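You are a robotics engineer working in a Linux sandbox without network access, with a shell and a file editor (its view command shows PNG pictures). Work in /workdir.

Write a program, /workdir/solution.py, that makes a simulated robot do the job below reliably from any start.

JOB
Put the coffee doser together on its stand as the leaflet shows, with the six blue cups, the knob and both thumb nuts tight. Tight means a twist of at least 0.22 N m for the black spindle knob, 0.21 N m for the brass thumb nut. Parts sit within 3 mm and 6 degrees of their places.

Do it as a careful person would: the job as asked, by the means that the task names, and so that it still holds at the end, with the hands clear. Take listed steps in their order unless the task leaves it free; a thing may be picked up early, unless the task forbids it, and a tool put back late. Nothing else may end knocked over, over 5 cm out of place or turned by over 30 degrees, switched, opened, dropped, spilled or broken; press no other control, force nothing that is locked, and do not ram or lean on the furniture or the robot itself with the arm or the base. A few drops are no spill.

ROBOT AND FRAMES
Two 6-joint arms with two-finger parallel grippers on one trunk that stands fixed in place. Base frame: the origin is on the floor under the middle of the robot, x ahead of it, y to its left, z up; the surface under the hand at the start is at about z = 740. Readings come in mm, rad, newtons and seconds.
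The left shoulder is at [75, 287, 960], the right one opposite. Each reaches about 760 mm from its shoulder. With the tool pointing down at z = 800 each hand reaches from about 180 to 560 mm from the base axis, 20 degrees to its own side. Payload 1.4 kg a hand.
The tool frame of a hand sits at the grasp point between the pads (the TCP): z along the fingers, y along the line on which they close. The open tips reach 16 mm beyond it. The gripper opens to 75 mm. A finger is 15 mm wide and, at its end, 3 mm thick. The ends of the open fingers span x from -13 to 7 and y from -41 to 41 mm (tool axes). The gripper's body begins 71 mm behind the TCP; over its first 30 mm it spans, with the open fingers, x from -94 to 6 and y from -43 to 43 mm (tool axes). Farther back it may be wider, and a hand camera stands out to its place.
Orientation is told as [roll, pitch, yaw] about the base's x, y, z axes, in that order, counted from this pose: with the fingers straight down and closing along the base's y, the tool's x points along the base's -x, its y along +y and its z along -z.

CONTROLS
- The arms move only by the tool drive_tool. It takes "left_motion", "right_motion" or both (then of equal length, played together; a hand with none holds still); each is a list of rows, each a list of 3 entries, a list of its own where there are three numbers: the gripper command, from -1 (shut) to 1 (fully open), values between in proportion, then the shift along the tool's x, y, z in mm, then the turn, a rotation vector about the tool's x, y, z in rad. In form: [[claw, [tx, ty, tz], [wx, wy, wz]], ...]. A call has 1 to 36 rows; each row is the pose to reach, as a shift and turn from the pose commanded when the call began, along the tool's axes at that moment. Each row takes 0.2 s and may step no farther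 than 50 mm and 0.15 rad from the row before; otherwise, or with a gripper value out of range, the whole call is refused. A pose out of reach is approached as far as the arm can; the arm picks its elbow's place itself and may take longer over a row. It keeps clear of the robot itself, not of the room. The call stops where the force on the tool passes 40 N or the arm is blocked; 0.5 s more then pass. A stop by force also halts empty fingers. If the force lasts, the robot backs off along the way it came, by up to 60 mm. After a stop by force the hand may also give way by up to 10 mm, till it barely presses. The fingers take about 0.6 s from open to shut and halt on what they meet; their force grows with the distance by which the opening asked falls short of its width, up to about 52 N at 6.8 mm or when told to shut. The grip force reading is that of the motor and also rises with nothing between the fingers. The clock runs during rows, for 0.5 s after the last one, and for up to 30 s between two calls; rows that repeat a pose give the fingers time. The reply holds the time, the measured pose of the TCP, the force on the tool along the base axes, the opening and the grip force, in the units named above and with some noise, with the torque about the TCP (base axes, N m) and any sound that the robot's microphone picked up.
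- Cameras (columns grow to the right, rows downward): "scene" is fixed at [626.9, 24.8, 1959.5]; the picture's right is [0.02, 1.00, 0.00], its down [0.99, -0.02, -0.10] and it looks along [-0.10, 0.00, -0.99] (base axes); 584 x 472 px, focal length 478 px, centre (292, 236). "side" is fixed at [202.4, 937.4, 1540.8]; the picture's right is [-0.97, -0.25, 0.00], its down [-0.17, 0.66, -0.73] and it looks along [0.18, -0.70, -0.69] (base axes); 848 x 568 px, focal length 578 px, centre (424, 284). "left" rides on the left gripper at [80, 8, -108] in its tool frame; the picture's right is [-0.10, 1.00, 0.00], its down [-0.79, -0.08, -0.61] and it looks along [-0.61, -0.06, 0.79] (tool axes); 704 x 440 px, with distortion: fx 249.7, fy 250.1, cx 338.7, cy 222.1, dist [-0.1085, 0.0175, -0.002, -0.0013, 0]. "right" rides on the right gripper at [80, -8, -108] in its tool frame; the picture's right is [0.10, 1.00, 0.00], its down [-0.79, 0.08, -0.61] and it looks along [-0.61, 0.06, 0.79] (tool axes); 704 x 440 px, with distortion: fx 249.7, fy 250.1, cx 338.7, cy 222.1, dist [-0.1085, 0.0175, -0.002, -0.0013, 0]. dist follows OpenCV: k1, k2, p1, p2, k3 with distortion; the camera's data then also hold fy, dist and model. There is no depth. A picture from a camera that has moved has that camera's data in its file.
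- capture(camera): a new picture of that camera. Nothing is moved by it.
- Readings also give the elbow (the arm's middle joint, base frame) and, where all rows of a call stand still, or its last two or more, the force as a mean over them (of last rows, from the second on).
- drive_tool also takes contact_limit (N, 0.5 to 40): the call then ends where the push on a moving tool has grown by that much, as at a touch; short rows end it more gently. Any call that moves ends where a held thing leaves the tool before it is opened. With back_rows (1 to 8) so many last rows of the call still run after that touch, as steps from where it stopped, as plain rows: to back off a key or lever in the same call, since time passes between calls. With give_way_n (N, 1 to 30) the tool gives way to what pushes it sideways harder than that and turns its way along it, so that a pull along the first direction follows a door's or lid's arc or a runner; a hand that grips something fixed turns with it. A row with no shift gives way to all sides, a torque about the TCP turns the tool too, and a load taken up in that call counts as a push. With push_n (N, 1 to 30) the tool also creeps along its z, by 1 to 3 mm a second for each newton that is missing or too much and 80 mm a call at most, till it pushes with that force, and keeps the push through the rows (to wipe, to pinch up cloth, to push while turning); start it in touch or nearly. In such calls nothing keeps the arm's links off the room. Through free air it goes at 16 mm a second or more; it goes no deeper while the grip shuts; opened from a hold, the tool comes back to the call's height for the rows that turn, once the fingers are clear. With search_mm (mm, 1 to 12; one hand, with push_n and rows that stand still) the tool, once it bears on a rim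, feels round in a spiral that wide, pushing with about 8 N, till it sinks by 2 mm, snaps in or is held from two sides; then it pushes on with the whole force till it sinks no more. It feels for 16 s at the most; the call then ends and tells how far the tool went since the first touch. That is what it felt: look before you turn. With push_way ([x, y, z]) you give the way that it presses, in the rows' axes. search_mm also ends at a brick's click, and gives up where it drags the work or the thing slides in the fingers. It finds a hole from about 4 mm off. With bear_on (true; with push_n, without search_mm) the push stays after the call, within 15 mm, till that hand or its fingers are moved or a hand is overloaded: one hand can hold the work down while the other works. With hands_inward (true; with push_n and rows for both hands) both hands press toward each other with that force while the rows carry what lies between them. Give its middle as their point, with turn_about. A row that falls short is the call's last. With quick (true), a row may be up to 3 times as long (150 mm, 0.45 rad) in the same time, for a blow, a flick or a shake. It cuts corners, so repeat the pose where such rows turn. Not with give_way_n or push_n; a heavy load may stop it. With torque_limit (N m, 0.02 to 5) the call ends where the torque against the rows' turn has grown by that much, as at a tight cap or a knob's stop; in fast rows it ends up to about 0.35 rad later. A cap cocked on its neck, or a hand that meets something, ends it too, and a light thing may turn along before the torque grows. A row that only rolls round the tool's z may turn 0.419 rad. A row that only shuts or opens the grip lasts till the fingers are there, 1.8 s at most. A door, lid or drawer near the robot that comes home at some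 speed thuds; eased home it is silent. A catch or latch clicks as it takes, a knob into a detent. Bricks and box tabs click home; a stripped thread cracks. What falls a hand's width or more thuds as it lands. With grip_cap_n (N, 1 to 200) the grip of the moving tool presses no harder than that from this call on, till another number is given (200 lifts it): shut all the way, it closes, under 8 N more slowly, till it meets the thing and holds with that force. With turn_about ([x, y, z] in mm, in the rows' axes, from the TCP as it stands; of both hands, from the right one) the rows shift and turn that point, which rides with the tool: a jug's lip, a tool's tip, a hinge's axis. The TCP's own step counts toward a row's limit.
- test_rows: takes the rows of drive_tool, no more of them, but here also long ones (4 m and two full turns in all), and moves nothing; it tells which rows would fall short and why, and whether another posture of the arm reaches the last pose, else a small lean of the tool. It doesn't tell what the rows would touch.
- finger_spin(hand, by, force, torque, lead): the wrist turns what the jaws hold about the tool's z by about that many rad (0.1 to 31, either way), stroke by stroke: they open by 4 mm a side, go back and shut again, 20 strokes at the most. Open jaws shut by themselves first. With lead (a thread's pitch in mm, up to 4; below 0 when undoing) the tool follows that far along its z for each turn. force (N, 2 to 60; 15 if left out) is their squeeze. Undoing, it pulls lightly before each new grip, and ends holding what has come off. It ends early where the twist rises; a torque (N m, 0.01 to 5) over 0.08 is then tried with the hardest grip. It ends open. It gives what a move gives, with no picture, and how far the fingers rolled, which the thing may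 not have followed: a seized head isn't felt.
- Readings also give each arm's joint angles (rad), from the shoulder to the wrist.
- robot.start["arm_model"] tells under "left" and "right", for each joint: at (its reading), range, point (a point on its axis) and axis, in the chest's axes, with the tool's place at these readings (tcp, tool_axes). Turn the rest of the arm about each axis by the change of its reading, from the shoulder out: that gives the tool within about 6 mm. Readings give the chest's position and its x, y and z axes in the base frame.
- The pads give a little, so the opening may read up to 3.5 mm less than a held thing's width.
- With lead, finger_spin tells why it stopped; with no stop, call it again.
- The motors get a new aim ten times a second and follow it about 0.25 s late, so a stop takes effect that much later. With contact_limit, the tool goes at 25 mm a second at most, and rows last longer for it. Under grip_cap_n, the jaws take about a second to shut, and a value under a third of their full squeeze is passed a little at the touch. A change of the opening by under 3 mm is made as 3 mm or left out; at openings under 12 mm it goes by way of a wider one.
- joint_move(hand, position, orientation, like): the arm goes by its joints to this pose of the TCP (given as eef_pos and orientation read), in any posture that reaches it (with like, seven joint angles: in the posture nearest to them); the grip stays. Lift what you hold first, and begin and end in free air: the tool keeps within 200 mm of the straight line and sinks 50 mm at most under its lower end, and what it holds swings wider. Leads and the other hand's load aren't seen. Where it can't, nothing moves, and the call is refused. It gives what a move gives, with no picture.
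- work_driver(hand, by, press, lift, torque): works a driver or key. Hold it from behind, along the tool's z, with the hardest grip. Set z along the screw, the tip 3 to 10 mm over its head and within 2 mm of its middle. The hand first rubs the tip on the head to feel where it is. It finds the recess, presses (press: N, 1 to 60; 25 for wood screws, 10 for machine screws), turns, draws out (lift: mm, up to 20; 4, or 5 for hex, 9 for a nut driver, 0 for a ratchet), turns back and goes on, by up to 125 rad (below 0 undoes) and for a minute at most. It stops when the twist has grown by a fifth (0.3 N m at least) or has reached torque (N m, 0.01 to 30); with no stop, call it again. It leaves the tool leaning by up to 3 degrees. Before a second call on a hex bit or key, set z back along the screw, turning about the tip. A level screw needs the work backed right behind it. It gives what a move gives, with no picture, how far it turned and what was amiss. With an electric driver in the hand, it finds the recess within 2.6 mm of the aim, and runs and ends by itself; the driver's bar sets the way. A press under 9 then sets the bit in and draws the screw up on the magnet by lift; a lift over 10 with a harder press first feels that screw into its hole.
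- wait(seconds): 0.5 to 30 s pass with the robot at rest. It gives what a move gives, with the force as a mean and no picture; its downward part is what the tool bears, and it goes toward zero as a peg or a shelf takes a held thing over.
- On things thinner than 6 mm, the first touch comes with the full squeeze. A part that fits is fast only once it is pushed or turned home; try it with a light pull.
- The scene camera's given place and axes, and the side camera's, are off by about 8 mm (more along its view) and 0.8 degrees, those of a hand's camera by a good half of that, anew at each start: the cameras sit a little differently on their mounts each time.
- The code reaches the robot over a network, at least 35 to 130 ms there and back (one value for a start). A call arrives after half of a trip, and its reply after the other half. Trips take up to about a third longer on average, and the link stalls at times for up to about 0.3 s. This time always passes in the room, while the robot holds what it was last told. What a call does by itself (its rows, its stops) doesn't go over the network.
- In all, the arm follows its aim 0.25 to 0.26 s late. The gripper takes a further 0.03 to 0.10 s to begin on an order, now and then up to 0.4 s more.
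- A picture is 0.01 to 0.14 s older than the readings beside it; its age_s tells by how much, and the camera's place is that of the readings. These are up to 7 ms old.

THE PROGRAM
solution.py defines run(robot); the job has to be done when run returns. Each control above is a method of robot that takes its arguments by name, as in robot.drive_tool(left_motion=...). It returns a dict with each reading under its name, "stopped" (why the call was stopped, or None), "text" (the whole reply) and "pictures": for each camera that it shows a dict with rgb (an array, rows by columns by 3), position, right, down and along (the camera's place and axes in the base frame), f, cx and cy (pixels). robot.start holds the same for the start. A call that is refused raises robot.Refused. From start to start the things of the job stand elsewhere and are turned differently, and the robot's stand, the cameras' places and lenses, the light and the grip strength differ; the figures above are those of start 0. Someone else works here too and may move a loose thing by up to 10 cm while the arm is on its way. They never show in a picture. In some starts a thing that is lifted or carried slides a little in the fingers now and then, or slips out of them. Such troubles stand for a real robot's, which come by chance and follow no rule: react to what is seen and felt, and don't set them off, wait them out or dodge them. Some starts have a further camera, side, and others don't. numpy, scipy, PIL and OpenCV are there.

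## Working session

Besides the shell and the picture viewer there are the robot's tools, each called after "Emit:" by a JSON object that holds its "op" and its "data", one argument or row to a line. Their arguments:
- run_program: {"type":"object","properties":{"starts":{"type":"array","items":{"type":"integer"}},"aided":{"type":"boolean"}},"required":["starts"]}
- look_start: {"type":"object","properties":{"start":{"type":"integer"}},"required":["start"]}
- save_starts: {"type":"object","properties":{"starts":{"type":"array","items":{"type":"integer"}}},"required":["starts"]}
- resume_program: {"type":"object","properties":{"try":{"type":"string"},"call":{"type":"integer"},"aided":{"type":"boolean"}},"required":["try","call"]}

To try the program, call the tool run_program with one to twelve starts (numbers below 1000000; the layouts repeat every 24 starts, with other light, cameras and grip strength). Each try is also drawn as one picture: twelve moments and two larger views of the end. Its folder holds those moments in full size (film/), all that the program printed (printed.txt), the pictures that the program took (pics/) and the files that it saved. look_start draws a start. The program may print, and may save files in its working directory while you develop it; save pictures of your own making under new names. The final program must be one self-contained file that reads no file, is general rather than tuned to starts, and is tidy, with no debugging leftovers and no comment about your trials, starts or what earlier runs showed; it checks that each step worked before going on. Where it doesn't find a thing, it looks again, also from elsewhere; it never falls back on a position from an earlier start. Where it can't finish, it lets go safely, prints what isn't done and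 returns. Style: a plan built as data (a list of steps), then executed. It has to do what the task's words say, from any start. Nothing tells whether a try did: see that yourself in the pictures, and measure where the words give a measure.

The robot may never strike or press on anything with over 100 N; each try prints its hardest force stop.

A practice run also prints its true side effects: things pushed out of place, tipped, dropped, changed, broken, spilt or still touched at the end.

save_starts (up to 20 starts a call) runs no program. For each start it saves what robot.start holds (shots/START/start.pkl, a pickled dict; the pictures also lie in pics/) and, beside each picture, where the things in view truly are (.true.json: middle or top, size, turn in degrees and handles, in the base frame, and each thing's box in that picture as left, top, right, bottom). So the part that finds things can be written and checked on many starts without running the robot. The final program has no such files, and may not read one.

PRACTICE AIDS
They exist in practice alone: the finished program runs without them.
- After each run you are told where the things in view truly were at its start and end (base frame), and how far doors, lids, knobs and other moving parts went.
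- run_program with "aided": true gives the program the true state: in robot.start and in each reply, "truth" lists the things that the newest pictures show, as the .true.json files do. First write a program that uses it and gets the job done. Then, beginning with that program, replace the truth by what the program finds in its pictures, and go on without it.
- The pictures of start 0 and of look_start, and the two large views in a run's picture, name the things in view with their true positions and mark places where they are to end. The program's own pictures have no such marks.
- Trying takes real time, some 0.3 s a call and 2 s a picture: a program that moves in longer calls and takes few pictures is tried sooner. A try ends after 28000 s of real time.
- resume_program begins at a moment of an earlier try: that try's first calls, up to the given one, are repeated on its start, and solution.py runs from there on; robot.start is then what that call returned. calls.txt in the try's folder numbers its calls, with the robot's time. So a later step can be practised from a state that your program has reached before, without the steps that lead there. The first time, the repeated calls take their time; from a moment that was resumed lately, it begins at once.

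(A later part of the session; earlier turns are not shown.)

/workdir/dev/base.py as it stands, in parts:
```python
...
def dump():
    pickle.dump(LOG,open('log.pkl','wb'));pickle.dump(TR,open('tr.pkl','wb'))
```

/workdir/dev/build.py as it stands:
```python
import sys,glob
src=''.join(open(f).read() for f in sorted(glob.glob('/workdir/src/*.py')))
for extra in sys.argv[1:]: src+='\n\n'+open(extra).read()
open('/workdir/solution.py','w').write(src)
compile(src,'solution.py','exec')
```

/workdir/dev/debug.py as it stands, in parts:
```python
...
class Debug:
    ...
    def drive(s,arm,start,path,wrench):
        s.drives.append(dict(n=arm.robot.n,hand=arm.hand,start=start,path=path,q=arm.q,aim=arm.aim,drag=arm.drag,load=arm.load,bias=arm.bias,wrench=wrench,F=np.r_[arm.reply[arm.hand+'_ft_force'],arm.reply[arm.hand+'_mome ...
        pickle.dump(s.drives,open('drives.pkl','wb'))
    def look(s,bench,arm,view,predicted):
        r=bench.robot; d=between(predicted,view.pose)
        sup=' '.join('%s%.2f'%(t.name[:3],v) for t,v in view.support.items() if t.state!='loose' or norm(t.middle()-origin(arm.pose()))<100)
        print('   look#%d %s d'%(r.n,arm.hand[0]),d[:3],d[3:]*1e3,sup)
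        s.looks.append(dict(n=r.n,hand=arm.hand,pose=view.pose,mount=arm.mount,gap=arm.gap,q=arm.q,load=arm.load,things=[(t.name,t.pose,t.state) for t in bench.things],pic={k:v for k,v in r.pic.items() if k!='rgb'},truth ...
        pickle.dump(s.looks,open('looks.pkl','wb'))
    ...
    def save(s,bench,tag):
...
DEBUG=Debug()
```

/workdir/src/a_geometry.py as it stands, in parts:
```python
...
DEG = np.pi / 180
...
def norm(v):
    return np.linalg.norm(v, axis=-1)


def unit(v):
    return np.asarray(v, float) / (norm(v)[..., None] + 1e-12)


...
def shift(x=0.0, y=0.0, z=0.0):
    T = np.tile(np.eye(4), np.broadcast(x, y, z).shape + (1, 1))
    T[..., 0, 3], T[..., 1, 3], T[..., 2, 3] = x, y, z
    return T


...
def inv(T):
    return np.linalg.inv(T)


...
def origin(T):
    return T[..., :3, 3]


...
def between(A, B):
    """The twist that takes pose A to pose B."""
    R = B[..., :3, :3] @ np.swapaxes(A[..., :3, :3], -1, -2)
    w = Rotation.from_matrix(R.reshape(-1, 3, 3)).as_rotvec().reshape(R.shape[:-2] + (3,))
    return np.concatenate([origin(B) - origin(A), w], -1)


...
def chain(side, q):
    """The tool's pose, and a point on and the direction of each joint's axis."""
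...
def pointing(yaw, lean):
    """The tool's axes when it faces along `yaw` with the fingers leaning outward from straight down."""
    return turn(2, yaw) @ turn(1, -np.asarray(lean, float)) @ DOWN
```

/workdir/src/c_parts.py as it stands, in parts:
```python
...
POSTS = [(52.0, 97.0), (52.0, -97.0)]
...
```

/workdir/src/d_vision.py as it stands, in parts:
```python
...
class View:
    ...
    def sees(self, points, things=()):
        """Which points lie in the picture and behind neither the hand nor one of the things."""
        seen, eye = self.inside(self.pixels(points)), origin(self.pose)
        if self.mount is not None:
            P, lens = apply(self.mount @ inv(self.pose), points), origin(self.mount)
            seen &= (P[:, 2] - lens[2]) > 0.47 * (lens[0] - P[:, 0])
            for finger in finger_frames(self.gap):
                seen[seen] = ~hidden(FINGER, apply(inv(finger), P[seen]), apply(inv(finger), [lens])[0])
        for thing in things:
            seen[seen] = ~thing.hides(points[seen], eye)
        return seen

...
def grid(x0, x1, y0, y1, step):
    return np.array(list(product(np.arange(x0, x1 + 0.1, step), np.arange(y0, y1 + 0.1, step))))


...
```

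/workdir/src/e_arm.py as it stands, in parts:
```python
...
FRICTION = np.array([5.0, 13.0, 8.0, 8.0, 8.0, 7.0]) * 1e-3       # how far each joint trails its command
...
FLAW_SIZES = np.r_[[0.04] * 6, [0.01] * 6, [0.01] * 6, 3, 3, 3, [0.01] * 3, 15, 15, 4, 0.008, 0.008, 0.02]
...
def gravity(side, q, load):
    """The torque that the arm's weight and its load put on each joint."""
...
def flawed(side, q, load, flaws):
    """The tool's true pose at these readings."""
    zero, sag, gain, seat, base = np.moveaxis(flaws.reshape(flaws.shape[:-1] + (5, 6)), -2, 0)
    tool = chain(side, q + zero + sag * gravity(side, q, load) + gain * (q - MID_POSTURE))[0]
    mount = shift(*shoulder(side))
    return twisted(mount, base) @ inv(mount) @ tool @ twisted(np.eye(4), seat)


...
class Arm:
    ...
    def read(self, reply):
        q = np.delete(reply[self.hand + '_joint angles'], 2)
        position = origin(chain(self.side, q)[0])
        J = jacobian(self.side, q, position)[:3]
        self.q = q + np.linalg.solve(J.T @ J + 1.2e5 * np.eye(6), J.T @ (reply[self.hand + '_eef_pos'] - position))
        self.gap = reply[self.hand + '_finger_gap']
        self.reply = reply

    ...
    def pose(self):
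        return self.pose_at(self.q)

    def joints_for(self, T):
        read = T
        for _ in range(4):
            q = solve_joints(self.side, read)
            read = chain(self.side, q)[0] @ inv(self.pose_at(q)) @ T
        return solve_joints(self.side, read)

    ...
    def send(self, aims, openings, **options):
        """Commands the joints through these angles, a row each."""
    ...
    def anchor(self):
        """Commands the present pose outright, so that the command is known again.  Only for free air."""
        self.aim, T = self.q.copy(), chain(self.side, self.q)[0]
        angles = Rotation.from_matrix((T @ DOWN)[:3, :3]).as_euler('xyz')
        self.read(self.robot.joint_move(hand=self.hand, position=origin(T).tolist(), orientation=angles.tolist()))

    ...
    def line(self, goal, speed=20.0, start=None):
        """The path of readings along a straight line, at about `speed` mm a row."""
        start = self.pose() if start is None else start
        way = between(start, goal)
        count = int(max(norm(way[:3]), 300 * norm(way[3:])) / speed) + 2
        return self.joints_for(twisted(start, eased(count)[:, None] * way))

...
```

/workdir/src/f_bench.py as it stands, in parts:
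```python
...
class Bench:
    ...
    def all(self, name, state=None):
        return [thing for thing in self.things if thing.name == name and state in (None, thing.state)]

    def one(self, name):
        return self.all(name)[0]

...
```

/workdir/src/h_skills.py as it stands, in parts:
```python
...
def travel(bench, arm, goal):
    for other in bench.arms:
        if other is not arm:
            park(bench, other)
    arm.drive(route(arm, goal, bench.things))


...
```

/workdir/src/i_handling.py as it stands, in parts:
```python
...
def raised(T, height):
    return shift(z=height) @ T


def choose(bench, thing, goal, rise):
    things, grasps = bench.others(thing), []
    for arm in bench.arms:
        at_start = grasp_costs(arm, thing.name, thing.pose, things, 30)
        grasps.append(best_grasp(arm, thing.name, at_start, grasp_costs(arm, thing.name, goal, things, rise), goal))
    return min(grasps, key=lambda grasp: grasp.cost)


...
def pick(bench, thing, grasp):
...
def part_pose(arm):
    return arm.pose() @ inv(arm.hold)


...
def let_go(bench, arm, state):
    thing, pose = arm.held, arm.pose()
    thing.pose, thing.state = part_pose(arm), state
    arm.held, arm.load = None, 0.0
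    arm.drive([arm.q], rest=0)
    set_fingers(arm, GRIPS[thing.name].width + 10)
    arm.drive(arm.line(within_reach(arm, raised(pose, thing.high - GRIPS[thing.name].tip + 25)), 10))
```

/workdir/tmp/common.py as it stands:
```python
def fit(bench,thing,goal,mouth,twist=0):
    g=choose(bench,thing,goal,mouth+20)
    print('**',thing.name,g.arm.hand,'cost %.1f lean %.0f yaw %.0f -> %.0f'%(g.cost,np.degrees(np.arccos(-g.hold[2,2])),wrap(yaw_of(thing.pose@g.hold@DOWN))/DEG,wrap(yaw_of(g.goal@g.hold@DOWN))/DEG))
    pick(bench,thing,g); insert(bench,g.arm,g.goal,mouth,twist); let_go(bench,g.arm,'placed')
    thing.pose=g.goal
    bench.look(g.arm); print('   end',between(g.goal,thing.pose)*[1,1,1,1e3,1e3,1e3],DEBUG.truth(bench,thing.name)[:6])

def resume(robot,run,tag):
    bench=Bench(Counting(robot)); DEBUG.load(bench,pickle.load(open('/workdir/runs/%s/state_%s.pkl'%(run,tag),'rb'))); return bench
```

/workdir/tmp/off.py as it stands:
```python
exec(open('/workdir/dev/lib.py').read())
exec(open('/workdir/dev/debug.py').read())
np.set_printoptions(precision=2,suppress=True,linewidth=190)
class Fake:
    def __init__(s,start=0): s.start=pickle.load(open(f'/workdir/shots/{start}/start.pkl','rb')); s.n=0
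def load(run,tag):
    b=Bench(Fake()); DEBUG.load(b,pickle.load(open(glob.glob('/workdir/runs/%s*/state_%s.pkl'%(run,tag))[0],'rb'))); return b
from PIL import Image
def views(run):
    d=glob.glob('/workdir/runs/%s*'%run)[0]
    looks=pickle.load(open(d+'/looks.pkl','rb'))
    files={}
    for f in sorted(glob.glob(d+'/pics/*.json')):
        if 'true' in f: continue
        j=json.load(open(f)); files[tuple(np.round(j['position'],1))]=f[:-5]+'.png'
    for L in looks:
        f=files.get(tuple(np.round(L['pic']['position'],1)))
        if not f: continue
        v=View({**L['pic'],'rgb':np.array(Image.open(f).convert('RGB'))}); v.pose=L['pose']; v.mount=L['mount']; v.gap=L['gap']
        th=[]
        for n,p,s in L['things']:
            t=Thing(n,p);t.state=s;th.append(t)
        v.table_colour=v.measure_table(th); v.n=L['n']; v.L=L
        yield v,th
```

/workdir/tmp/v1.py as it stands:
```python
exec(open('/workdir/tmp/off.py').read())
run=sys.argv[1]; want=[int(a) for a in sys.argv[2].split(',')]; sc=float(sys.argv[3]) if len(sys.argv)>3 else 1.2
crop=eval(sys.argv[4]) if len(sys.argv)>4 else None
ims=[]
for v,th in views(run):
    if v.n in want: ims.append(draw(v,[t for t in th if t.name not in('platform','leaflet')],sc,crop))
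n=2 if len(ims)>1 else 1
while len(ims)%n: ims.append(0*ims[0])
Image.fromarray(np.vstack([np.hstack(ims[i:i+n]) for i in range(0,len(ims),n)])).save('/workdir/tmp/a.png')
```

View /workdir/tmp/a.png

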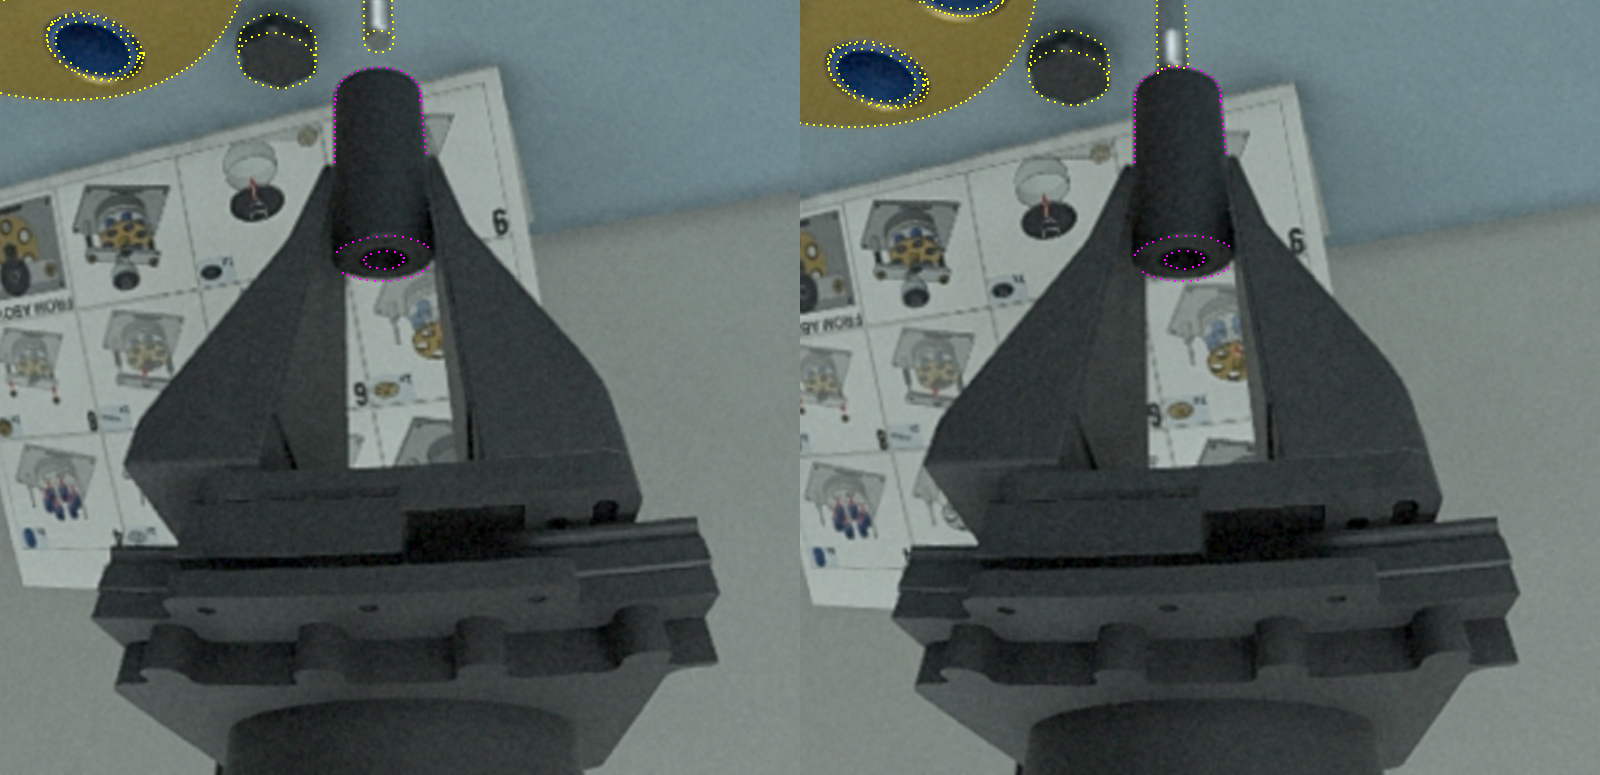

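```bash
cd /workdir; cat > tmp/e5.py <<'E'
def seek(arm,force,radius):
    way=origin(chain(arm.side,arm.joints_for(raised(arm.pose(),-10)))[0])-origin(chain(arm.side,arm.q)[0])
    way=unit(way@chain(arm.side,arm.aim)[0][:3,:3])
    t=arm.robot.t
    arm.read(arm.robot.drive_tool(**{arm.hand+'_motion':[[-1,[0,0,0],[0,0,0]]]*3},push_n=force,search_mm=radius,push_way=way.tolist()))
    print('   seek',arm.reply['stopped'],arm.robot.t-t)
    arm.aim=arm.q.copy()
def run(robot):
    bench=resume(robot,'013_start0','disc')
    S=bench.one('stand').pose
    for post,off in zip(POSTS,(0,2.5)):
        sp=bench.all('spacer','loose')[0]; goal=S@shift(*post,58); mouth=70
        g=choose(bench,sp,goal,mouth+20); arm=g.arm; goal=g.goal
        pick(bench,sp,g)
        travel(bench, arm, raised(goal, mouth + 18) @ arm.hold)
        bench.look(arm)
        arm.drive(arm.line(shift(0,off)@raised(goal, mouth + 3) @ arm.hold, 5))
        def at(s): print('   ',s,between(goal,part_pose(arm))*[1,1,1,1e3,1e3,1e3],arm.reply[arm.hand+'_ft_force'],arm.gap,arm.q*1e3)
        at('before'); bench.look(arm); at('looked')
        seek(arm,6,5); at('after'); bench.look(arm); at('looked')
        arm.send([arm.aim]*4,[0]*4); at('still')
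        if between(goal,part_pose(arm))[2]>2:
            seek(arm,6,5); at('after2')
        let_go(bench,arm,'placed'); q=arm.q; print('lag',(arm.aim-arm.q)*1e3,arm.drag,arm.bias*1e3)
        arm.anchor(); print('anchor moved',(arm.q-q)*1e3)
        sp.pose=goal; bench.look(arm); DEBUG.save(bench,'spacer%d'%post[1])
E
python3 dev/build.py dev/debug.py tmp/common.py tmp/e5.py
```

```text
(no output)
```

Emit:
{"op": "resume_program", "data": {
  "try": "013_start0",
  "call": 278
}}

```text
start 0: the program ran to its end; ended at 622 s after 47 calls; force stops 0; side effects: none; picture: runs/014_start0/film.png
truly, at the start (base frame, mm): white wear plate middle [558.0, 400.0, 751.0], turned -70.0 degrees; cup rotor middle [357.0, 356.0, 758.0], turned -76.0 degrees; blue dosing cup middle [296.0, 146.0, 762.0], turned -45.0 degrees; blue dosing cup middle [548.0, -260.0, 762.0], turned 94.0 degrees; blue dosing cup middle [447.0, -153.0, 762.0], turned 161.0 degrees; blue dosing cup middle [349.0, -3.0, 762.0], turned -54.0 degrees; blue dosing cup middle [411.0, -82.0, 762.0], turned 4.0 degrees; blue dosing cup middle [439.0, -346.0, 762.0], turned 157.0 degrees; gold top disc middle [513.0, 546.0, 752.0], turned -85.0 degrees; black spacer middle [360.0, 155.0, 762.0], turned 34.0 degrees; black spacer middle [275.0, 75.0, 762.0], turned -4.0 degrees; hopper bridge middle [502.0, -20.0, 746.0], turned 3.0 degrees; clear hopper middle [660.0, -123.0, 782.0], turned -93.0 degrees; hopper lid middle [725.0, -262.0, 755.0], turned -141.0 degrees; black spindle knob middle [667.0, 170.0, 751.0], turned -48.0 degrees; brass thumb nut middle [279.0, -23.0, 747.0], turned 128.0 degrees
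truly, at the end (base frame, mm): white wear plate middle [518.0, 155.0, 796.0], turned -90.0 degrees; cup rotor middle [518.0, 155.0, 813.0], turned -91.0 degrees; blue dosing cup middle [570.0, 155.0, 817.0], turned -38.0 degrees; blue dosing cup middle [491.0, 111.0, 817.0], turned 121.0 degrees; blue dosing cup middle [492.0, 201.0, 817.0], turned -161.0 degrees; blue dosing cup middle [544.0, 200.0, 817.0], turned -47.0 degrees; blue dosing cup middle [543.0, 110.0, 817.0], turned 19.0 degrees; blue dosing cup middle [462.0, 150.0, 818.0], turned -163.0 degrees; gold top disc middle [518.0, 155.0, 848.0], turned -150.0 degrees; black spacer middle [570.0, 252.0, 821.0], turned 37.0 degrees; black spacer middle [701.0, 33.0, 751.0], turned -51.0 degrees; hopper bridge middle [502.0, -20.0, 746.0], turned 3.0 degrees; clear hopper middle [660.0, -123.0, 782.0], turned -93.0 degrees; hopper lid middle [725.0, -262.0, 755.0], turned -141.0 degrees; black spindle knob middle [667.0, 170.0, 751.0], turned -48.0 degrees; brass thumb nut middle [279.0, -23.0, 747.0], turned 128.0 degrees
still [ 0.6 -0.1 -1.1 -4.5 -9.8  9.9] [0.2, -1.5, 4.0] 20.7 [  73.1  897.  1122.   778.  1508.   -94. ]
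lag [  5.7 -34.4 -30.   38.6 -12.4  -4.9] [ 1.  -1.  -1.   1.  -1.  -0.4] [ -1.4  -4.9 -15.6  11.4   0.6  -1. ]
anchor moved [-1.1  0.7  1.  -0.3 -0.3  0.1]
   look#301 l d [-0.2  1.5 -0.2] [4.  1.4 4.7] sta0.56 pla0.57 dis0.70 rot0.49 cup0.73 cup0.59 cup0.56 cup0.70 cup0.37 spa0.75 spi0.44 cup0.76
== state spacer97 call 301 t 551.2
   look#303 l d [1.4 0.1 0.5] [0.3 4.2 0.3] sta0.71 pla0.76 dis0.31 rot0.70 cup0.67 cup0.31 cup0.37 cup0.15 spa0.79 spi0.61 cup0.47
   look#306 l d [-1.2  0.3 -0. ] [ 4.7 -3.7  1.1] sta0.75 pla0.77 dis0.42 rot0.68 cup0.45 cup0.34 nut0.67 spa0.77
   settle 0.8680634296383316 [-0.2  0.9 -2.  -3.2  1.2  3.5]
   gap 20.7 51.9
   look#311 l d [-0.7 -0.1  0.2] [-1.2  0.1 -1.5] sta0.74 pla0.77 dis0.44 rot0.65 cup0.50 cup0.24 nut0.68 spa0.76
   hold [ 0.6 -0.7  2.   3.9  0.9 -3.4]
   lag [ 0.   3.  -1.8 -4.7  4.8  1. ] [-0.6, -0.4, -3.0] 20.7
   look#314 l d [-0.3 -0.  -0.9] [-5.1 -0.7 -4.6] sta0.65 dis0.77 cup0.63 spa0.74 cup0.83
    before [ 1.4  2.9 75.7  1.5 -7.1  3.5] [1.4, -1.8, 0.4] 20.7 [ 391.4  876.4  916.5  799.3 1383.9 -264. ]
   look#316 l d [ 0.8 -0.4 -1.6] [-1.3 -0.5 -2.1] sta0.66 dis0.76 cup0.55 spa0.75 cup0.81
    looked [ 2.   2.3 74.3  3.3 -7.6  1.5] [1.4, -1.8, 0.4] 20.7 [ 391.4  876.4  916.5  799.3 1383.9 -264. ]
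   [317 drive_tool] the left tool went since the first touch: [0.6, -1.0, 0.3]
   seek None 18.399999999999977
    after [  10.2   -4.9   68.7  -64.9 -162.2   -3.3] [4.1, -0.9, 7.6] 20.7 [ 397.6  731.4 1279.4  410.2 1382.1 -264. ]
   look#318 l d [ 1.1  1.6 -0.9] [ -6.2 -10.5   4.7] sta0.70 dis0.74 cup0.52 spa0.73 cup0.69
    looked [  11.3   -2.6   69.6  -50.6 -148.1    3.8] [4.1, -0.9, 7.6] 20.7 [ 397.6  731.4 1279.4  410.2 1382.1 -264. ]
    still [  11.2   -2.7   69.5  -50.6 -147.9    3.6] [3.1, -0.1, 6.8] 20.7 [ 397.7  731.5 1279.5  410.2 1382.1 -264. ]
   [320 drive_tool] the left tool went since the first touch: [-1.6, 0.4, 0.2]
   seek None 16.800000000000068
    after2 [  12.     0.6   69.3  -66.8 -184.6    1.3] [1.4, -1.1, 5.6] 20.7 [ 390.4  696.1 1365.   320.9 1375.2 -271.1]
   [322 drive_tool] heard: thud
lag [  12.4  -81.3    8.6 -153.8   -0.7   12.8] [ 1. -1. -1.  1.  1.  1.] [-2.   0.9  0.1 -5.5 -2.6 -3.7]
anchor moved [-0.5  0.1 -0.2  1.8 -0.1 -2. ]
   look#325 l d [-0.2 -0.3 -0.4] [-0.   4.6 -2.8] sta0.70 dis0.62 cup0.69 cup0.69 spa0.07 spi0.43 cup0.68
== state spacer-97 call 325 t 622.0
```

```bash
cd /workdir; cat runs/014_start0/printed.txt | cut -c1-300 | sed 's/ sta0.*//'
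```

```text
   look#280 l d [ 0.8 -0.6 -0.3] [0.1 1.3 0.9]
   look#283 l d [-0.8  0.   0.2] [ 1.2 -1.4 -0.1]
   settle 0.5397964415253723 [ 0.3  0.4 -1.9 -0.6 -0.6  4.9]
   gap 20.7 51.3
   look#288 l d [-0.2 -0.2 -0.1] [ 1.7 -1.8 -0. ]
   hold [ 0.6 -0.1  1.7 -1.5 -4.2 -3.9]
   lag [-0.9  2.7 -9.3  1.1  1.9 -3.5] [0.3, 0.8, -2.1] 20.7
   look#291 l d [-0.5 -0.4 -1.8] [-0.6 -4.8 -6.7]
    before [ 0.7  1.3 75.3  2.5 -9.7  2.3] [-0.3, 0.0, 1.5] 20.7 [  75.1  848.6  904.5 1031.3 1517.   -98. ]
   look#293 l d [-0.8 -0.4 -1. ] [ 0.3 -7.6 -0.8]
    looked [  0.7   0.8  75.2   1.3 -19.5   1.5] [-0.3, 0.0, 1.5] 20.7 [  75.1  848.6  904.5 1031.3 1517.   -98. ]
   [294 drive_tool] the left tool went since the first touch: [-0.9, -0.5, -68.7]
   seek None 9.899999999999977
    after [-0.1  0.2 -1.9 -7.1 -3.3  4.7] [0.2, -1.0, 4.1] 20.7 [  73.1  897.  1122.1  778.1 1508.   -94. ]
   look#295 l d [-0.4 -1.  -0.4] [ 0.6 -9.3  5.1]
    looked [ 0.6 -0.1 -1.1 -4.5 -9.7  9.9] [0.2, -1.0, 4.1] 20.7 [  73.1  897.  1122.1  778.1 1508.   -94. ]
    still [ 0.6 -0.1 -1.1 -4.5 -9.8  9.9] [0.2, -1.5, 4.0] 20.7 [  73.1  897.  1122.   778.  1508.   -94. ]
lag [  5.7 -34.4 -30.   38.6 -12.4  -4.9] [ 1.  -1.  -1.   1.  -1.  -0.4] [ -1.4  -4.9 -15.6  11.4   0.6  -1. ]
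anchor moved [-1.1  0.7  1.  -0.3 -0.3  0.1]
   look#301 l d [-0.2  1.5 -0.2] [4.  1.4 4.7]
== state spacer97 call 301 t 551.2
   look#303 l d [1.4 0.1 0.5] [0.3 4.2 0.3]
   look#306 l d [-1.2  0.3 -0. ] [ 4.7 -3.7  1.1]
   settle 0.8680634296383316 [-0.2  0.9 -2.  -3.2  1.2  3.5]
   gap 20.7 51.9
   look#311 l d [-0.7 -0.1  0.2] [-1.2  0.1 -1.5]
   hold [ 0.6 -0.7  2.   3.9  0.9 -3.4]
   lag [ 0.   3.  -1.8 -4.7  4.8  1. ] [-0.6, -0.4, -3.0] 20.7
   look#314 l d [-0.3 -0.  -0.9] [-5.1 -0.7 -4.6]
    before [ 1.4  2.9 75.7  1.5 -7.1  3.5] [1.4, -1.8, 0.4] 20.7 [ 391.4  876.4  916.5  799.3 1383.9 -264. ]
   look#316 l d [ 0.8 -0.4 -1.6] [-1.3 -0.5 -2.1]
    looked [ 2.   2.3 74.3  3.3 -7.6  1.5] [1.4, -1.8, 0.4] 20.7 [ 391.4  876.4  916.5  799.3 1383.9 -264. ]
   [317 drive_tool] the left tool went since the first touch: [0.6, -1.0, 0.3]
   seek None 18.399999999999977
    after [  10.2   -4.9   68.7  -64.9 -162.2   -3.3] [4.1, -0.9, 7.6] 20.7 [ 397.6  731.4 1279.4  410.2 1382.1 -264. ]
   look#318 l d [ 1.1  1.6 -0.9] [ -6.2 -10.5   4.7]
    looked [  11.3   -2.6   69.6  -50.6 -148.1    3.8] [4.1, -0.9, 7.6] 20.7 [ 397.6  731.4 1279.4  410.2 1382.1 -264. ]
    still [  11.2   -2.7   69.5  -50.6 -147.9    3.6] [3.1, -0.1, 6.8] 20.7 [ 397.7  731.5 1279.5  410.2 1382.1 -264. ]
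   [320 drive_tool] the left tool went since the first touch: [-1.6, 0.4, 0.2]
   seek None 16.800000000000068
    after2 [  12.     0.6   69.3  -66.8 -184.6    1.3] [1.4, -1.1, 5.6] 20.7 [ 390.4  696.1 1365.   320.9 1375.2 -271.1]
   [322 drive_tool] heard: thud
lag [  12.4  -81.3    8.6 -153.8   -0.7   12.8] [ 1. -1. -1.  1.  1.  1.] [-2.   0.9  0.1 -5.5 -2.6 -3.7]
anchor moved [-0.5  0.1 -0.2  1.8 -0.1 -2. ]
   look#325 l d [-0.2 -0.3 -0.4] [-0.   4.6 -2.8]
== state spacer-97 call 325 t 622.0
```

```bash
cd /workdir; python3 tmp/v1.py 014 280,303,314,318 1.15; cat > tmp/r4.py <<'E'
exec(open('/workdir/tmp/off.py').read())
b=load('014','spacer97')
D=[d for r in ('010','011','012','013','014') for d in pickle.load(open(glob.glob('/workdir/runs/%s*/drives.pkl'%r)[0],'rb'))]
for arm in b.arms:
    S=[]
    for q,ld,cam,W in arm.sightings:
        m=[d for d in D if d['hand']==arm.hand and norm(d['q']-q)<0.002]
        if m: S.append((q,ld,cam,W,m[0]['drag'],m[0]['aim']-q))
    print(arm.hand,len(arm.sightings),len(S))
    def model(p,s,feat): return flawed(arm.side,s[0]+p[30:36]*feat(s),s[1],p[:30])@arm.mount
    for name,feat in (('none',lambda s:np.zeros(6)),('drag',lambda s:s[4]),('lag',lambda s:s[5]/FRICTION),('gsign',lambda s:np.tanh(gravity(arm.side,s[0],s[1])/0.05))):
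        sz=np.r_[FLAW_SIZES,[0.01]*6]; p=np.r_[arm.flaws,np.zeros(6)]
        for it in range(3):
            H=np.diag(sz**-2.);g=-p/sz**2;chi=[]
            for s in S:
                T=model(p,s,feat);J=np.array([between(T,model(p+e*1e-3,s,feat)) for e in np.diag(sz)]).T/(sz*1e-3)
                r=between(T,s[2]);H+=J.T@s[3]@J;g+=J.T@s[3]@r;chi.append(r@s[3]@r)
            p=p+np.linalg.solve(H,g)
        print(name,'chi',np.mean(chi),np.median(chi),p[30:]*1e3,np.sqrt(np.diag(np.linalg.inv(H)))[30:]*1e3)
    print(p[:30].reshape(5,6)*1e3)
E
python3 tmp/r4.py
```

```text
Traceback (most recent call last):
  File "/workdir/tmp/r4.py", line 3, in <module>
    D=[d for r in ('010','011','012','013','014') for d in pickle.load(open(glob.glob('/workdir/runs/%s*/drives.pkl'%r)[0],'rb'))]
                                                                            ~~~~~~~~~~~~~~~~~~~~~~~~~~~~~~~~~~~~~~~~~~~^^^
IndexError: list index out of range
```

View /workdir/tmp/a.png

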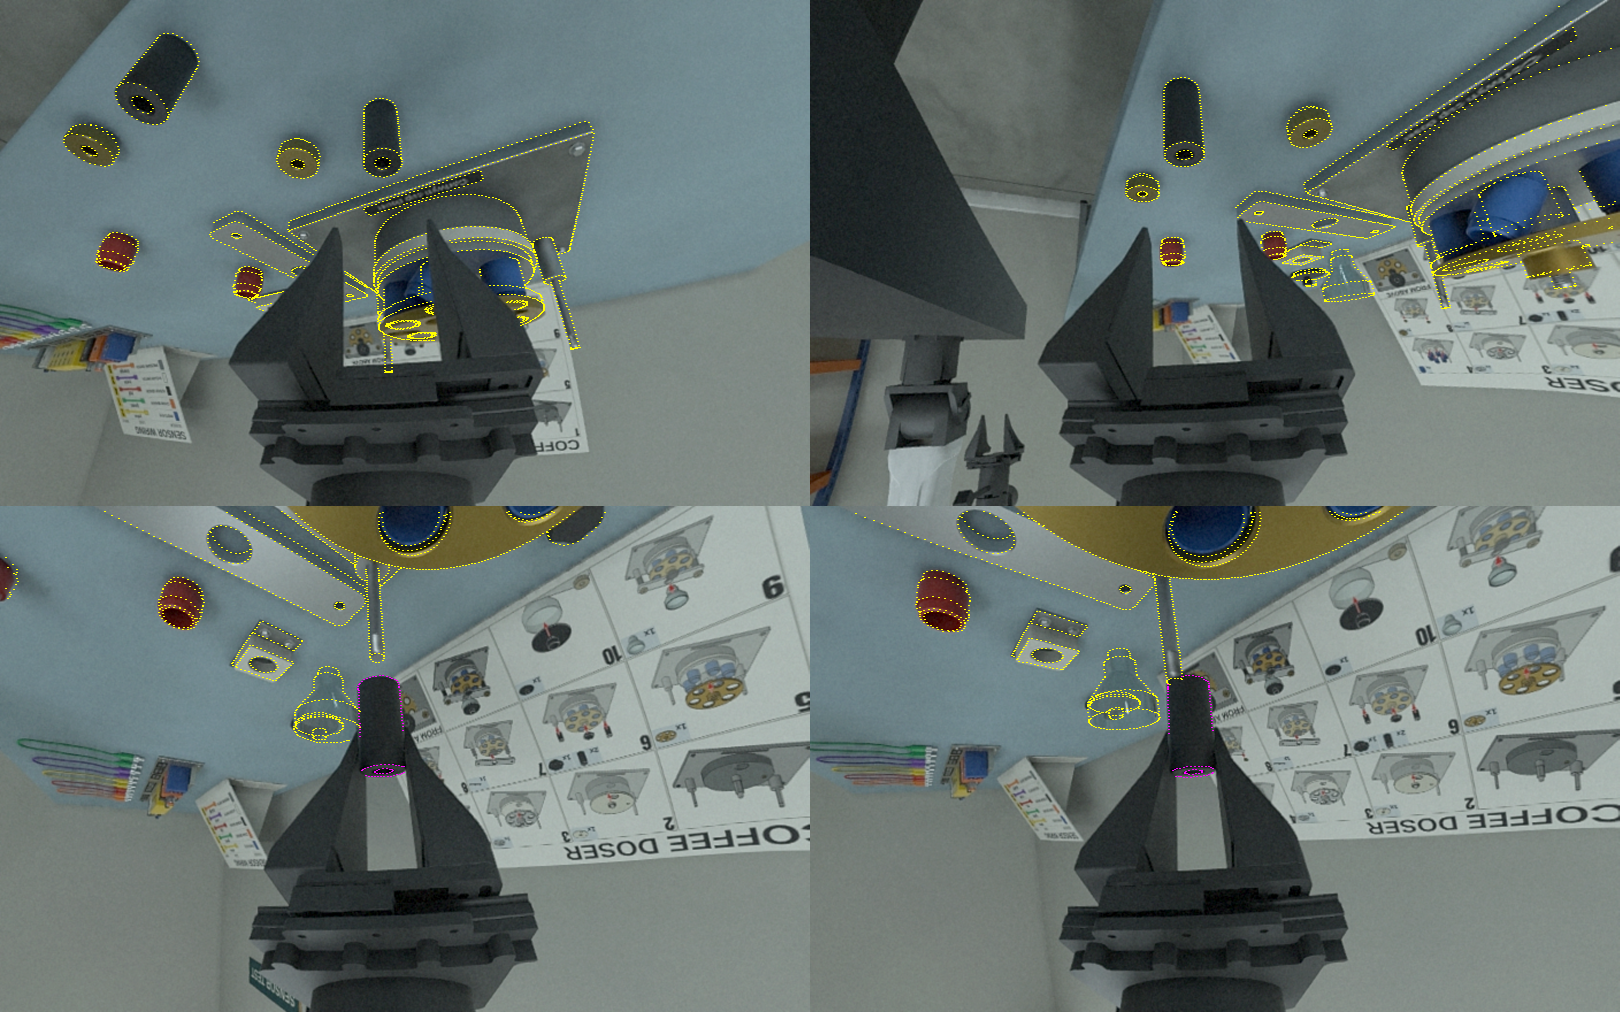

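```bash
cd /workdir; for r in 013 014; do grep -E "look#(280|283|288|291|293|295|301)" runs/${r}_start0/printed.txt | cut -c1-200; done; head -5 runs/014_start0/calls.txt | cut -c1-200; sed -i "s/('010','011','012','013','014')/('011','012','013','014')/" tmp/r4.py; python3 tmp/r4.py; python3 tmp/v1.py 013 283 1.15; cp tmp/a.png tmp/b.png;  python3 tmp/v1.py 014 283 1.15; python3 -c "
from PIL import Image;import numpy as np
Image.fromarray(np.hstack([np.array(Image.open('/workdir/tmp/%s.png'%n)) for n in 'ba'])).save('/workdir/tmp/a.png')"
```

```text
   look#280 l d [ 0.6  0.  -0.2] [-0.5  0.6  1. ] sta0.67 pla0.63 dis0.71 rot0.63 cup0.56 cup0.75 cup0.78 cup0.76 cup0.58 spa0.78
   look#283 l d [-0.  -0.6 -0.1] [ 2.2  0.3 -3.1] sta0.70 pla0.64 dis0.38 rot0.61 cup0.74 cup0.49 cup0.44 cup0.31 nut0.70 spa0.71
   look#288 l d [-0.7  0.   0.2] [-0.3 -2.1  0.9] sta0.69 pla0.65 dis0.43 rot0.59 cup0.55 cup0.47 nut0.72 spa0.61
   look#291 l d [ 0.1 -0.7 -0.2] [ 0.3 -0.  -3.7] sta0.59 pla0.69 dis0.72 rot0.71 cup0.77 cup0.78 cup0.74 cup0.69 cup0.77 spa0.70 spi0.52 cup0.77
   look#293 l d [ 0.2 -0.2  0.3] [-0.5 -0.1 -0.7] sta0.60 pla0.71 dis0.72 rot0.71 cup0.73 cup0.78 cup0.76 cup0.74 cup0.76 spa0.72 spi0.47 cup0.76
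   look#280 l d [ 0.8 -0.6 -0.3] [0.1 1.3 0.9] sta0.67 pla0.62 dis0.39 rot0.55 cup0.22 cup0.44 cup0.49 cup0.38 cup0.10 spa0.77
   look#283 l d [-0.8  0.   0.2] [ 1.2 -1.4 -0.1] sta0.68 pla0.63 dis0.26 rot0.56 cup0.57 cup0.33 nut0.69 spa0.70 cup0.45
   look#288 l d [-0.2 -0.2 -0.1] [ 1.7 -1.8 -0. ] sta0.69 pla0.68 dis0.31 rot0.57 cup0.62 cup0.40 nut0.70 spa0.66 cup0.66
   look#291 l d [-0.5 -0.4 -1.8] [-0.6 -4.8 -6.7] sta0.58 pla0.69 dis0.57 rot0.71 cup0.79 cup0.68 cup0.65 cup0.47 cup0.37 spa0.73 spi0.46 cup0.77
   look#293 l d [-0.8 -0.4 -1. ] [ 0.3 -7.6 -0.8] sta0.59 pla0.70 dis0.59 rot0.71 cup0.75 cup0.69 cup0.65 cup0.47 cup0.41 spa0.72 spi0.26 cup0.74
   look#295 l d [-0.4 -1.  -0.4] [ 0.6 -9.3  5.1] sta0.59 pla0.70 dis0.60 rot0.56 cup0.76 cup0.57 cup0.30 cup0.20 spa0.68 spi0.36 cup0.77
   look#301 l d [-0.2  1.5 -0.2] [4.  1.4 4.7] sta0.56 pla0.57 dis0.70 rot0.49 cup0.73 cup0.59 cup0.56 cup0.70 cup0.37 spa0.75 spi0.44 cup0.76
1 4.9 s drive_tool
2 5.7 s joint_move
3 10.5 s drive_tool
4 11.4 s joint_move
5 11.5 s captureTraceback (most recent call last):
  File "/workdir/tmp/r4.py", line 3, in <module>
    D=[d for r in ('011','012','013','014') for d in pickle.load(open(glob.glob('/workdir/runs/%s*/drives.pkl'%r)[0],'rb'))]
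                                                                      ~~~~~~~~~~~~~~~~~~~~~~~~~~~~~~~~~~~~~~~~~~~^^^
IndexError: list index out of range
```

View /workdir/tmp/a.png

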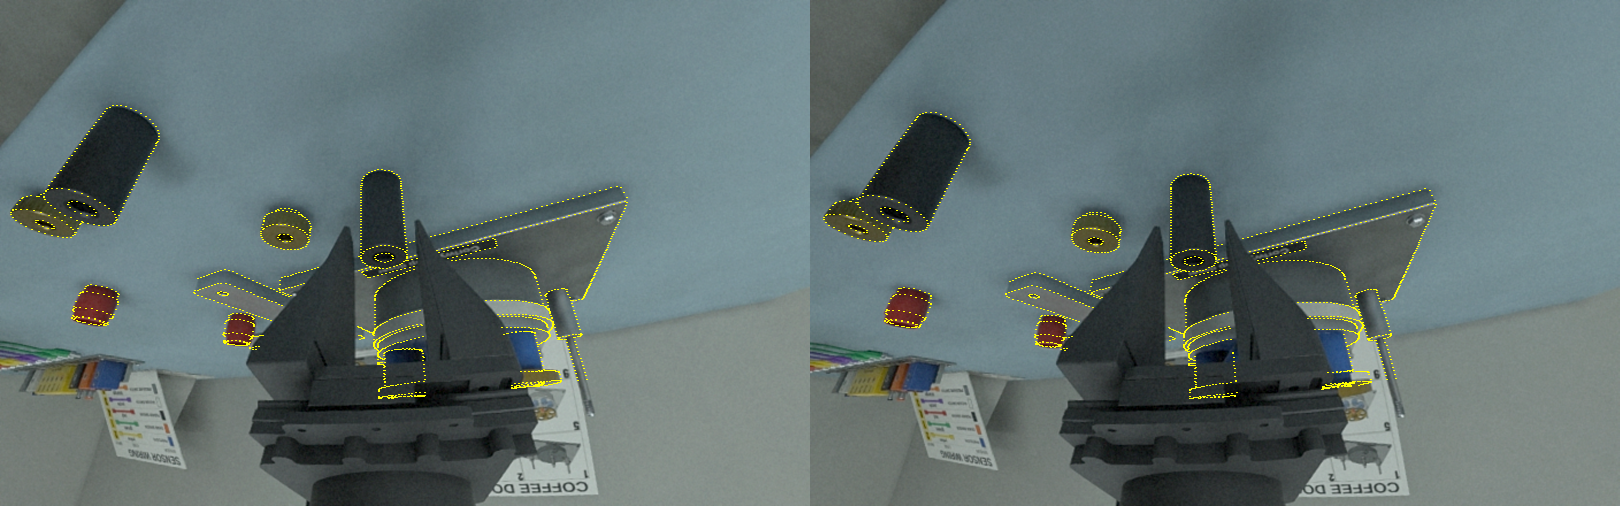

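```bash
cd /workdir; sed -i "s/> 0.47 \* (lens/> 0.62 * (lens/" src/d_vision.py; ls runs/01*/drives.pkl; sed -i "s/('011','012','013','014')/('012','013','014')/" tmp/r4.py; python3 tmp/r4.py
```

```text
runs/012_start0/drives.pkl
runs/013_start0/drives.pkl
runs/014_start0/drives.pkl
left 61 35
none chi 7.135261918849085 3.7270465349189377 [0. 0. 0. 0. 0. 0.] [10. 10. 10. 10. 10. 10.]
drag chi 4.892645960405649 2.7928704610392128 [-2.16  0.02 -1.28 -0.91 -0.93  0.21] [0.26 0.28 0.56 0.66 0.45 0.48]
lag chi 5.179753683606677 2.6211276883785906 [-2.46 -0.06 -0.74 -0.82 -1.29  0.16] [0.34 0.2  0.23 0.28 0.52 0.57]
gsign chi 6.9466464083708 3.4558130369512217 [ 0.    1.43  0.2  -2.4   8.21  4.07] [10.    9.71  9.71  9.71  2.87  9.04]
[[    17.01     12.39     -7.24    -41.19     18.57     16.  ]
 [     0.        0.01      1.74     -2.04     -0.28      0.14]
 [    -5.02      5.14      1.58     -1.51      1.29     -2.  ]
 [  -406.33   1458.81   -502.86     -1.71     -4.92     -1.71]
 [-17496.92  10817.88    947.68     -0.36    -14.95     -4.25]]
right 19 10
none chi 3.509343659154136 2.459569945356037 [0. 0. 0. 0. 0. 0.] [10. 10. 10. 10. 10. 10.]
drag chi 0.9449904151830136 0.9384047759249408 [-2.68 -1.25  0.31 -0.52 -1.35 -0.48] [0.64 0.42 1.1  1.36 0.97 1.21]
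lag chi 1.229735315408163 1.358920541522044 [-3.84 -1.06 -0.13 -0.14 -1.69  0.2 ] [0.98 0.36 0.99 0.99 1.44 1.23]
gsign chi 3.507525879603766 2.4172251315051105 [ 0.    0.32  0.4   1.99  0.84 -0.26] [10.    9.78  9.76  9.72  3.95  9.94]
[[    1.81     5.13     6.34    31.52     1.07   -60.93]
 [    0.       0.12    -0.18    -0.59    -0.06    -0.01]
 [   -5.71     3.48     3.97     8.26    -0.49    -1.67]
 [   74.77  -656.07  -100.2      1.26     4.66    -3.49]
 [-2211.65  9050.36   109.42    -6.03    -9.08     0.45]]
```

```bash
cd /workdir; cat > tmp/e6.py <<'E'
def run(robot):
    bench=resume(robot,'013_start0','disc'); arm=bench.arms[0]
    S=bench.one('stand').pose; log=[]
    travel(bench,arm,S@shift(52,97,190)@pointing(-0.2,30*DEG))
    base=arm.q+arm.bias; arm.send([base]*2,[40]*2)
    for js in ([3,4],[1],[2],[0]):
        base=arm.aim.copy()
        for d in list(range(0,26,2))+list(range(24,-26,-2))+list(range(-24,2,4)):
            a=base.copy(); a[js]+=d*1e-3*(1.4 if js==[1] else 1)
            arm.send([a],[40]); log.append((js,d,arm.aim,arm.q,arm.reply['left_ft_force'],arm.reply['left_moment']))
        arm.send([arm.q+arm.bias],[40])
    pickle.dump(log,open('log.pkl','wb'))
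E
python3 dev/build.py dev/debug.py tmp/common.py tmp/e6.py
```

```text
(no output)
```

Emit:
{"op": "resume_program", "data": {
  "try": "013_start0",
  "call": 278
}}

```text
start 0: the program ran to its end; ended at 671 s after 186 calls; force stops 0; side effects: none; picture: runs/015_start0/film.png
truly, at the start (base frame, mm): white wear plate middle [558.0, 400.0, 751.0], turned -70.0 degrees; cup rotor middle [357.0, 356.0, 758.0], turned -76.0 degrees; blue dosing cup middle [296.0, 146.0, 762.0], turned -45.0 degrees; blue dosing cup middle [548.0, -260.0, 762.0], turned 94.0 degrees; blue dosing cup middle [447.0, -153.0, 762.0], turned 161.0 degrees; blue dosing cup middle [349.0, -3.0, 762.0], turned -54.0 degrees; blue dosing cup middle [411.0, -82.0, 762.0], turned 4.0 degrees; blue dosing cup middle [439.0, -346.0, 762.0], turned 157.0 degrees; gold top disc middle [513.0, 546.0, 752.0], turned -85.0 degrees; black spacer middle [360.0, 155.0, 762.0], turned 34.0 degrees; black spacer middle [275.0, 75.0, 762.0], turned -4.0 degrees; hopper bridge middle [502.0, -20.0, 746.0], turned 3.0 degrees; clear hopper middle [660.0, -123.0, 782.0], turned -93.0 degrees; hopper lid middle [725.0, -262.0, 755.0], turned -141.0 degrees; black spindle knob middle [667.0, 170.0, 751.0], turned -48.0 degrees; brass thumb nut middle [279.0, -23.0, 747.0], turned 128.0 degrees
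truly, at the end (base frame, mm): white wear plate middle [518.0, 155.0, 796.0], turned -90.0 degrees; cup rotor middle [518.0, 155.0, 813.0], turned -91.0 degrees; blue dosing cup middle [570.0, 155.0, 817.0], turned -38.0 degrees; blue dosing cup middle [491.0, 111.0, 817.0], turned 122.0 degrees; blue dosing cup middle [492.0, 200.0, 817.0], turned -161.0 degrees; blue dosing cup middle [544.0, 200.0, 817.0], turned -46.0 degrees; blue dosing cup middle [543.0, 110.0, 817.0], turned 21.0 degrees; blue dosing cup middle [462.0, 150.0, 818.0], turned -163.0 degrees; gold top disc middle [518.0, 155.0, 848.0], turned -150.0 degrees; black spacer middle [360.0, 155.0, 762.0], turned 34.0 degrees; black spacer middle [275.0, 75.0, 762.0], turned -4.0 degrees; hopper bridge middle [502.0, -20.0, 746.0], turned 3.0 degrees; clear hopper middle [660.0, -123.0, 782.0], turned -93.0 degrees; hopper lid middle [725.0, -262.0, 755.0], turned -141.0 degrees; black spindle knob middle [667.0, 170.0, 751.0], turned -48.0 degrees; brass thumb nut middle [279.0, -23.0, 747.0], turned 128.0 degrees
```

```bash
cd /workdir; cat > tmp/r5.py <<'E'
import pickle,numpy as np
np.set_printoptions(precision=1,suppress=True,linewidth=250)
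L=pickle.load(open('/workdir/runs/015_start0/log.pkl','rb'))
for js in ([3,4],[1],[2],[0]):
    R=[l for l in L if l[0]==js]; q0=R[0][3]
    for j in js:
        print('joint',j,'aim',np.array([(l[2]-q0)[j]*1e3 for l in R]).round(0).astype(int)); print('   q',np.array([(l[3]-q0)[j]*1e3 for l in R]))
    print('  others range',np.ptp(np.array([l[3] for l in R]),axis=0)*1e3)
E
python3 tmp/r5.py
```

```text
joint 3 aim [  1   3   5   7   9  11  13  15  17  19  21  23  25  25  23  21  19  17  15  13  11   9   7   5   3   1  -1  -3  -5  -7  -9 -11 -13 -15 -17 -19 -21 -23 -23 -19 -15 -11  -7  -3   1]
   q [  0.   -0.    0.1   6.    5.3   6.3   7.9   8.2   8.    8.4   8.    8.3   8.3   8.3   8.1   8.2  12.2  15.5  15.2  15.1   8.1   8.1   8.4   1.6   1.6   3.   -1.8  -1.8  -1.9  -7.2  -6.9 -11.1 -10.7 -17.4 -17.5 -17.6 -17.6 -17.7 -17.7 -17.6 -19.6
 -14.1 -16.  -12.6  -8.9]
joint 4 aim [ -1   1   3   5   7   9  11  13  15  17  19  21  23  23  21  19  17  15  13  11   9   7   5   3   1  -1  -3  -5  -7  -9 -11 -13 -15 -17 -19 -21 -23 -25 -25 -21 -17 -13  -9  -5  -1]
   q [  0.   -0.2  -0.2   4.9   2.7   5.6   4.8   4.8   5.7  10.   12.7  11.8  11.9  12.   11.8  12.   11.8  11.9  11.5   9.8   9.8   9.8   9.7   5.6   7.7   7.6   2.7   2.7   2.7   2.5   2.6  -0.4  -0.1 -14.3 -14.3 -14.  -14.3 -14.1 -14.1 -14.1 -13.3
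 -14.2 -14.3 -11.   -6. ]
  others range [ 5.1  3.3 12.9 35.1 27.1  4.1]
joint 1 aim [  1   4   7  10  13  15  18  21  24  27  29  32  35  35  32  29  27  24  21  18  15  13  10   7   4   1  -1  -4  -7 -10 -13 -15 -18 -21 -24 -27 -29 -32 -32 -27 -21 -15 -10  -4   1]
   q [  0.   -0.   -0.    1.2   0.4   1.    2.7   2.7   1.6   5.3   6.3   6.4  13.9  14.2  14.1  15.3  16.1  15.2  14.9  15.   14.1  14.6  15.   13.3  13.5  14.    7.1   6.4   6.9   0.1   1.1  -4.1  -3.7  -6.   -6.1  -7.1  -9.5 -16.1 -16.1 -17.4 -15.8
 -14.2 -15.5 -13.6 -14.1]
  others range [ 5.2 33.4 17.7 13.9  1.3  2. ]
joint 2 aim [  1   3   5   7   9  11  13  15  17  19  21  23  25  25  23  21  19  17  15  13  11   9   7   5   3   1  -1  -3  -5  -7  -9 -11 -13 -15 -17 -19 -21 -23 -23 -19 -15 -11  -7  -3   1]
   q [  0.   -0.    1.2   6.9  15.1  15.2  16.9  17.   20.5  25.6  24.3  28.4  34.   33.8  32.8  21.9  22.1  23.8  22.5  22.1  14.1  16.4  15.1  14.8  11.7  10.2   3.1   2.9  -3.5  -3.6  -3.9  -4.   -4.   -4.2  -5.7  -6.6 -13.  -13.2 -13.3 -11.1 -13.
  -9.2 -10.9  -0.3  -1.9]
  others range [ 3.6  3.2 47.3 11.2  1.3  0.1]
joint 0 aim [  0   2   4   6   8  10  12  14  16  18  20  22  24  24  22  20  18  16  14  12  10   8   6   4   2   0  -2  -4  -6  -8 -10 -12 -14 -16 -18 -20 -22 -24 -24 -20 -16 -12  -8  -4   0]
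   q [  0.    1.6   3.3   3.9   4.5   4.5   6.7   8.8   8.6  11.7  15.2  17.6  20.5  20.6  20.5  18.6  18.5  16.   15.8  15.1  13.9  13.5  11.4   8.4   4.8   2.9   3.    1.9  -0.5  -3.8  -4.8  -5.5  -9.1  -9.5 -11.1 -14.  -16.7 -16.6 -16.7 -16.6 -14.1
 -11.2 -10.7  -8.5  -4.3]
  others range [37.3  1.5  9.   5.1  3.2  2.1]
```

```bash
cd /workdir; cat >> tmp/r5.py <<'E'
import matplotlib; matplotlib.use('Agg'); import matplotlib.pyplot as P
A=np.array([l[2] for l in L]);Q=np.array([l[3] for l in L])
f,ax=P.subplots(6,1,figsize=(14,11))
for j in range(6): ax[j].plot((A[:,j]-Q[0,j])*1e3,'.-');ax[j].plot((Q[:,j]-Q[0,j])*1e3,'.-');ax[j].grid()
P.tight_layout();P.savefig('/workdir/tmp/a.png',dpi=90)
E
python3 tmp/r5.py >/dev/null
```

```text
Traceback (most recent call last):
  File "/workdir/tmp/r5.py", line 9, in <module>
    import matplotlib; matplotlib.use('Agg'); import matplotlib.pyplot as P
    ^^^^^^^^^^^^^^^^^
ModuleNotFoundError: No module named 'matplotlib'
```

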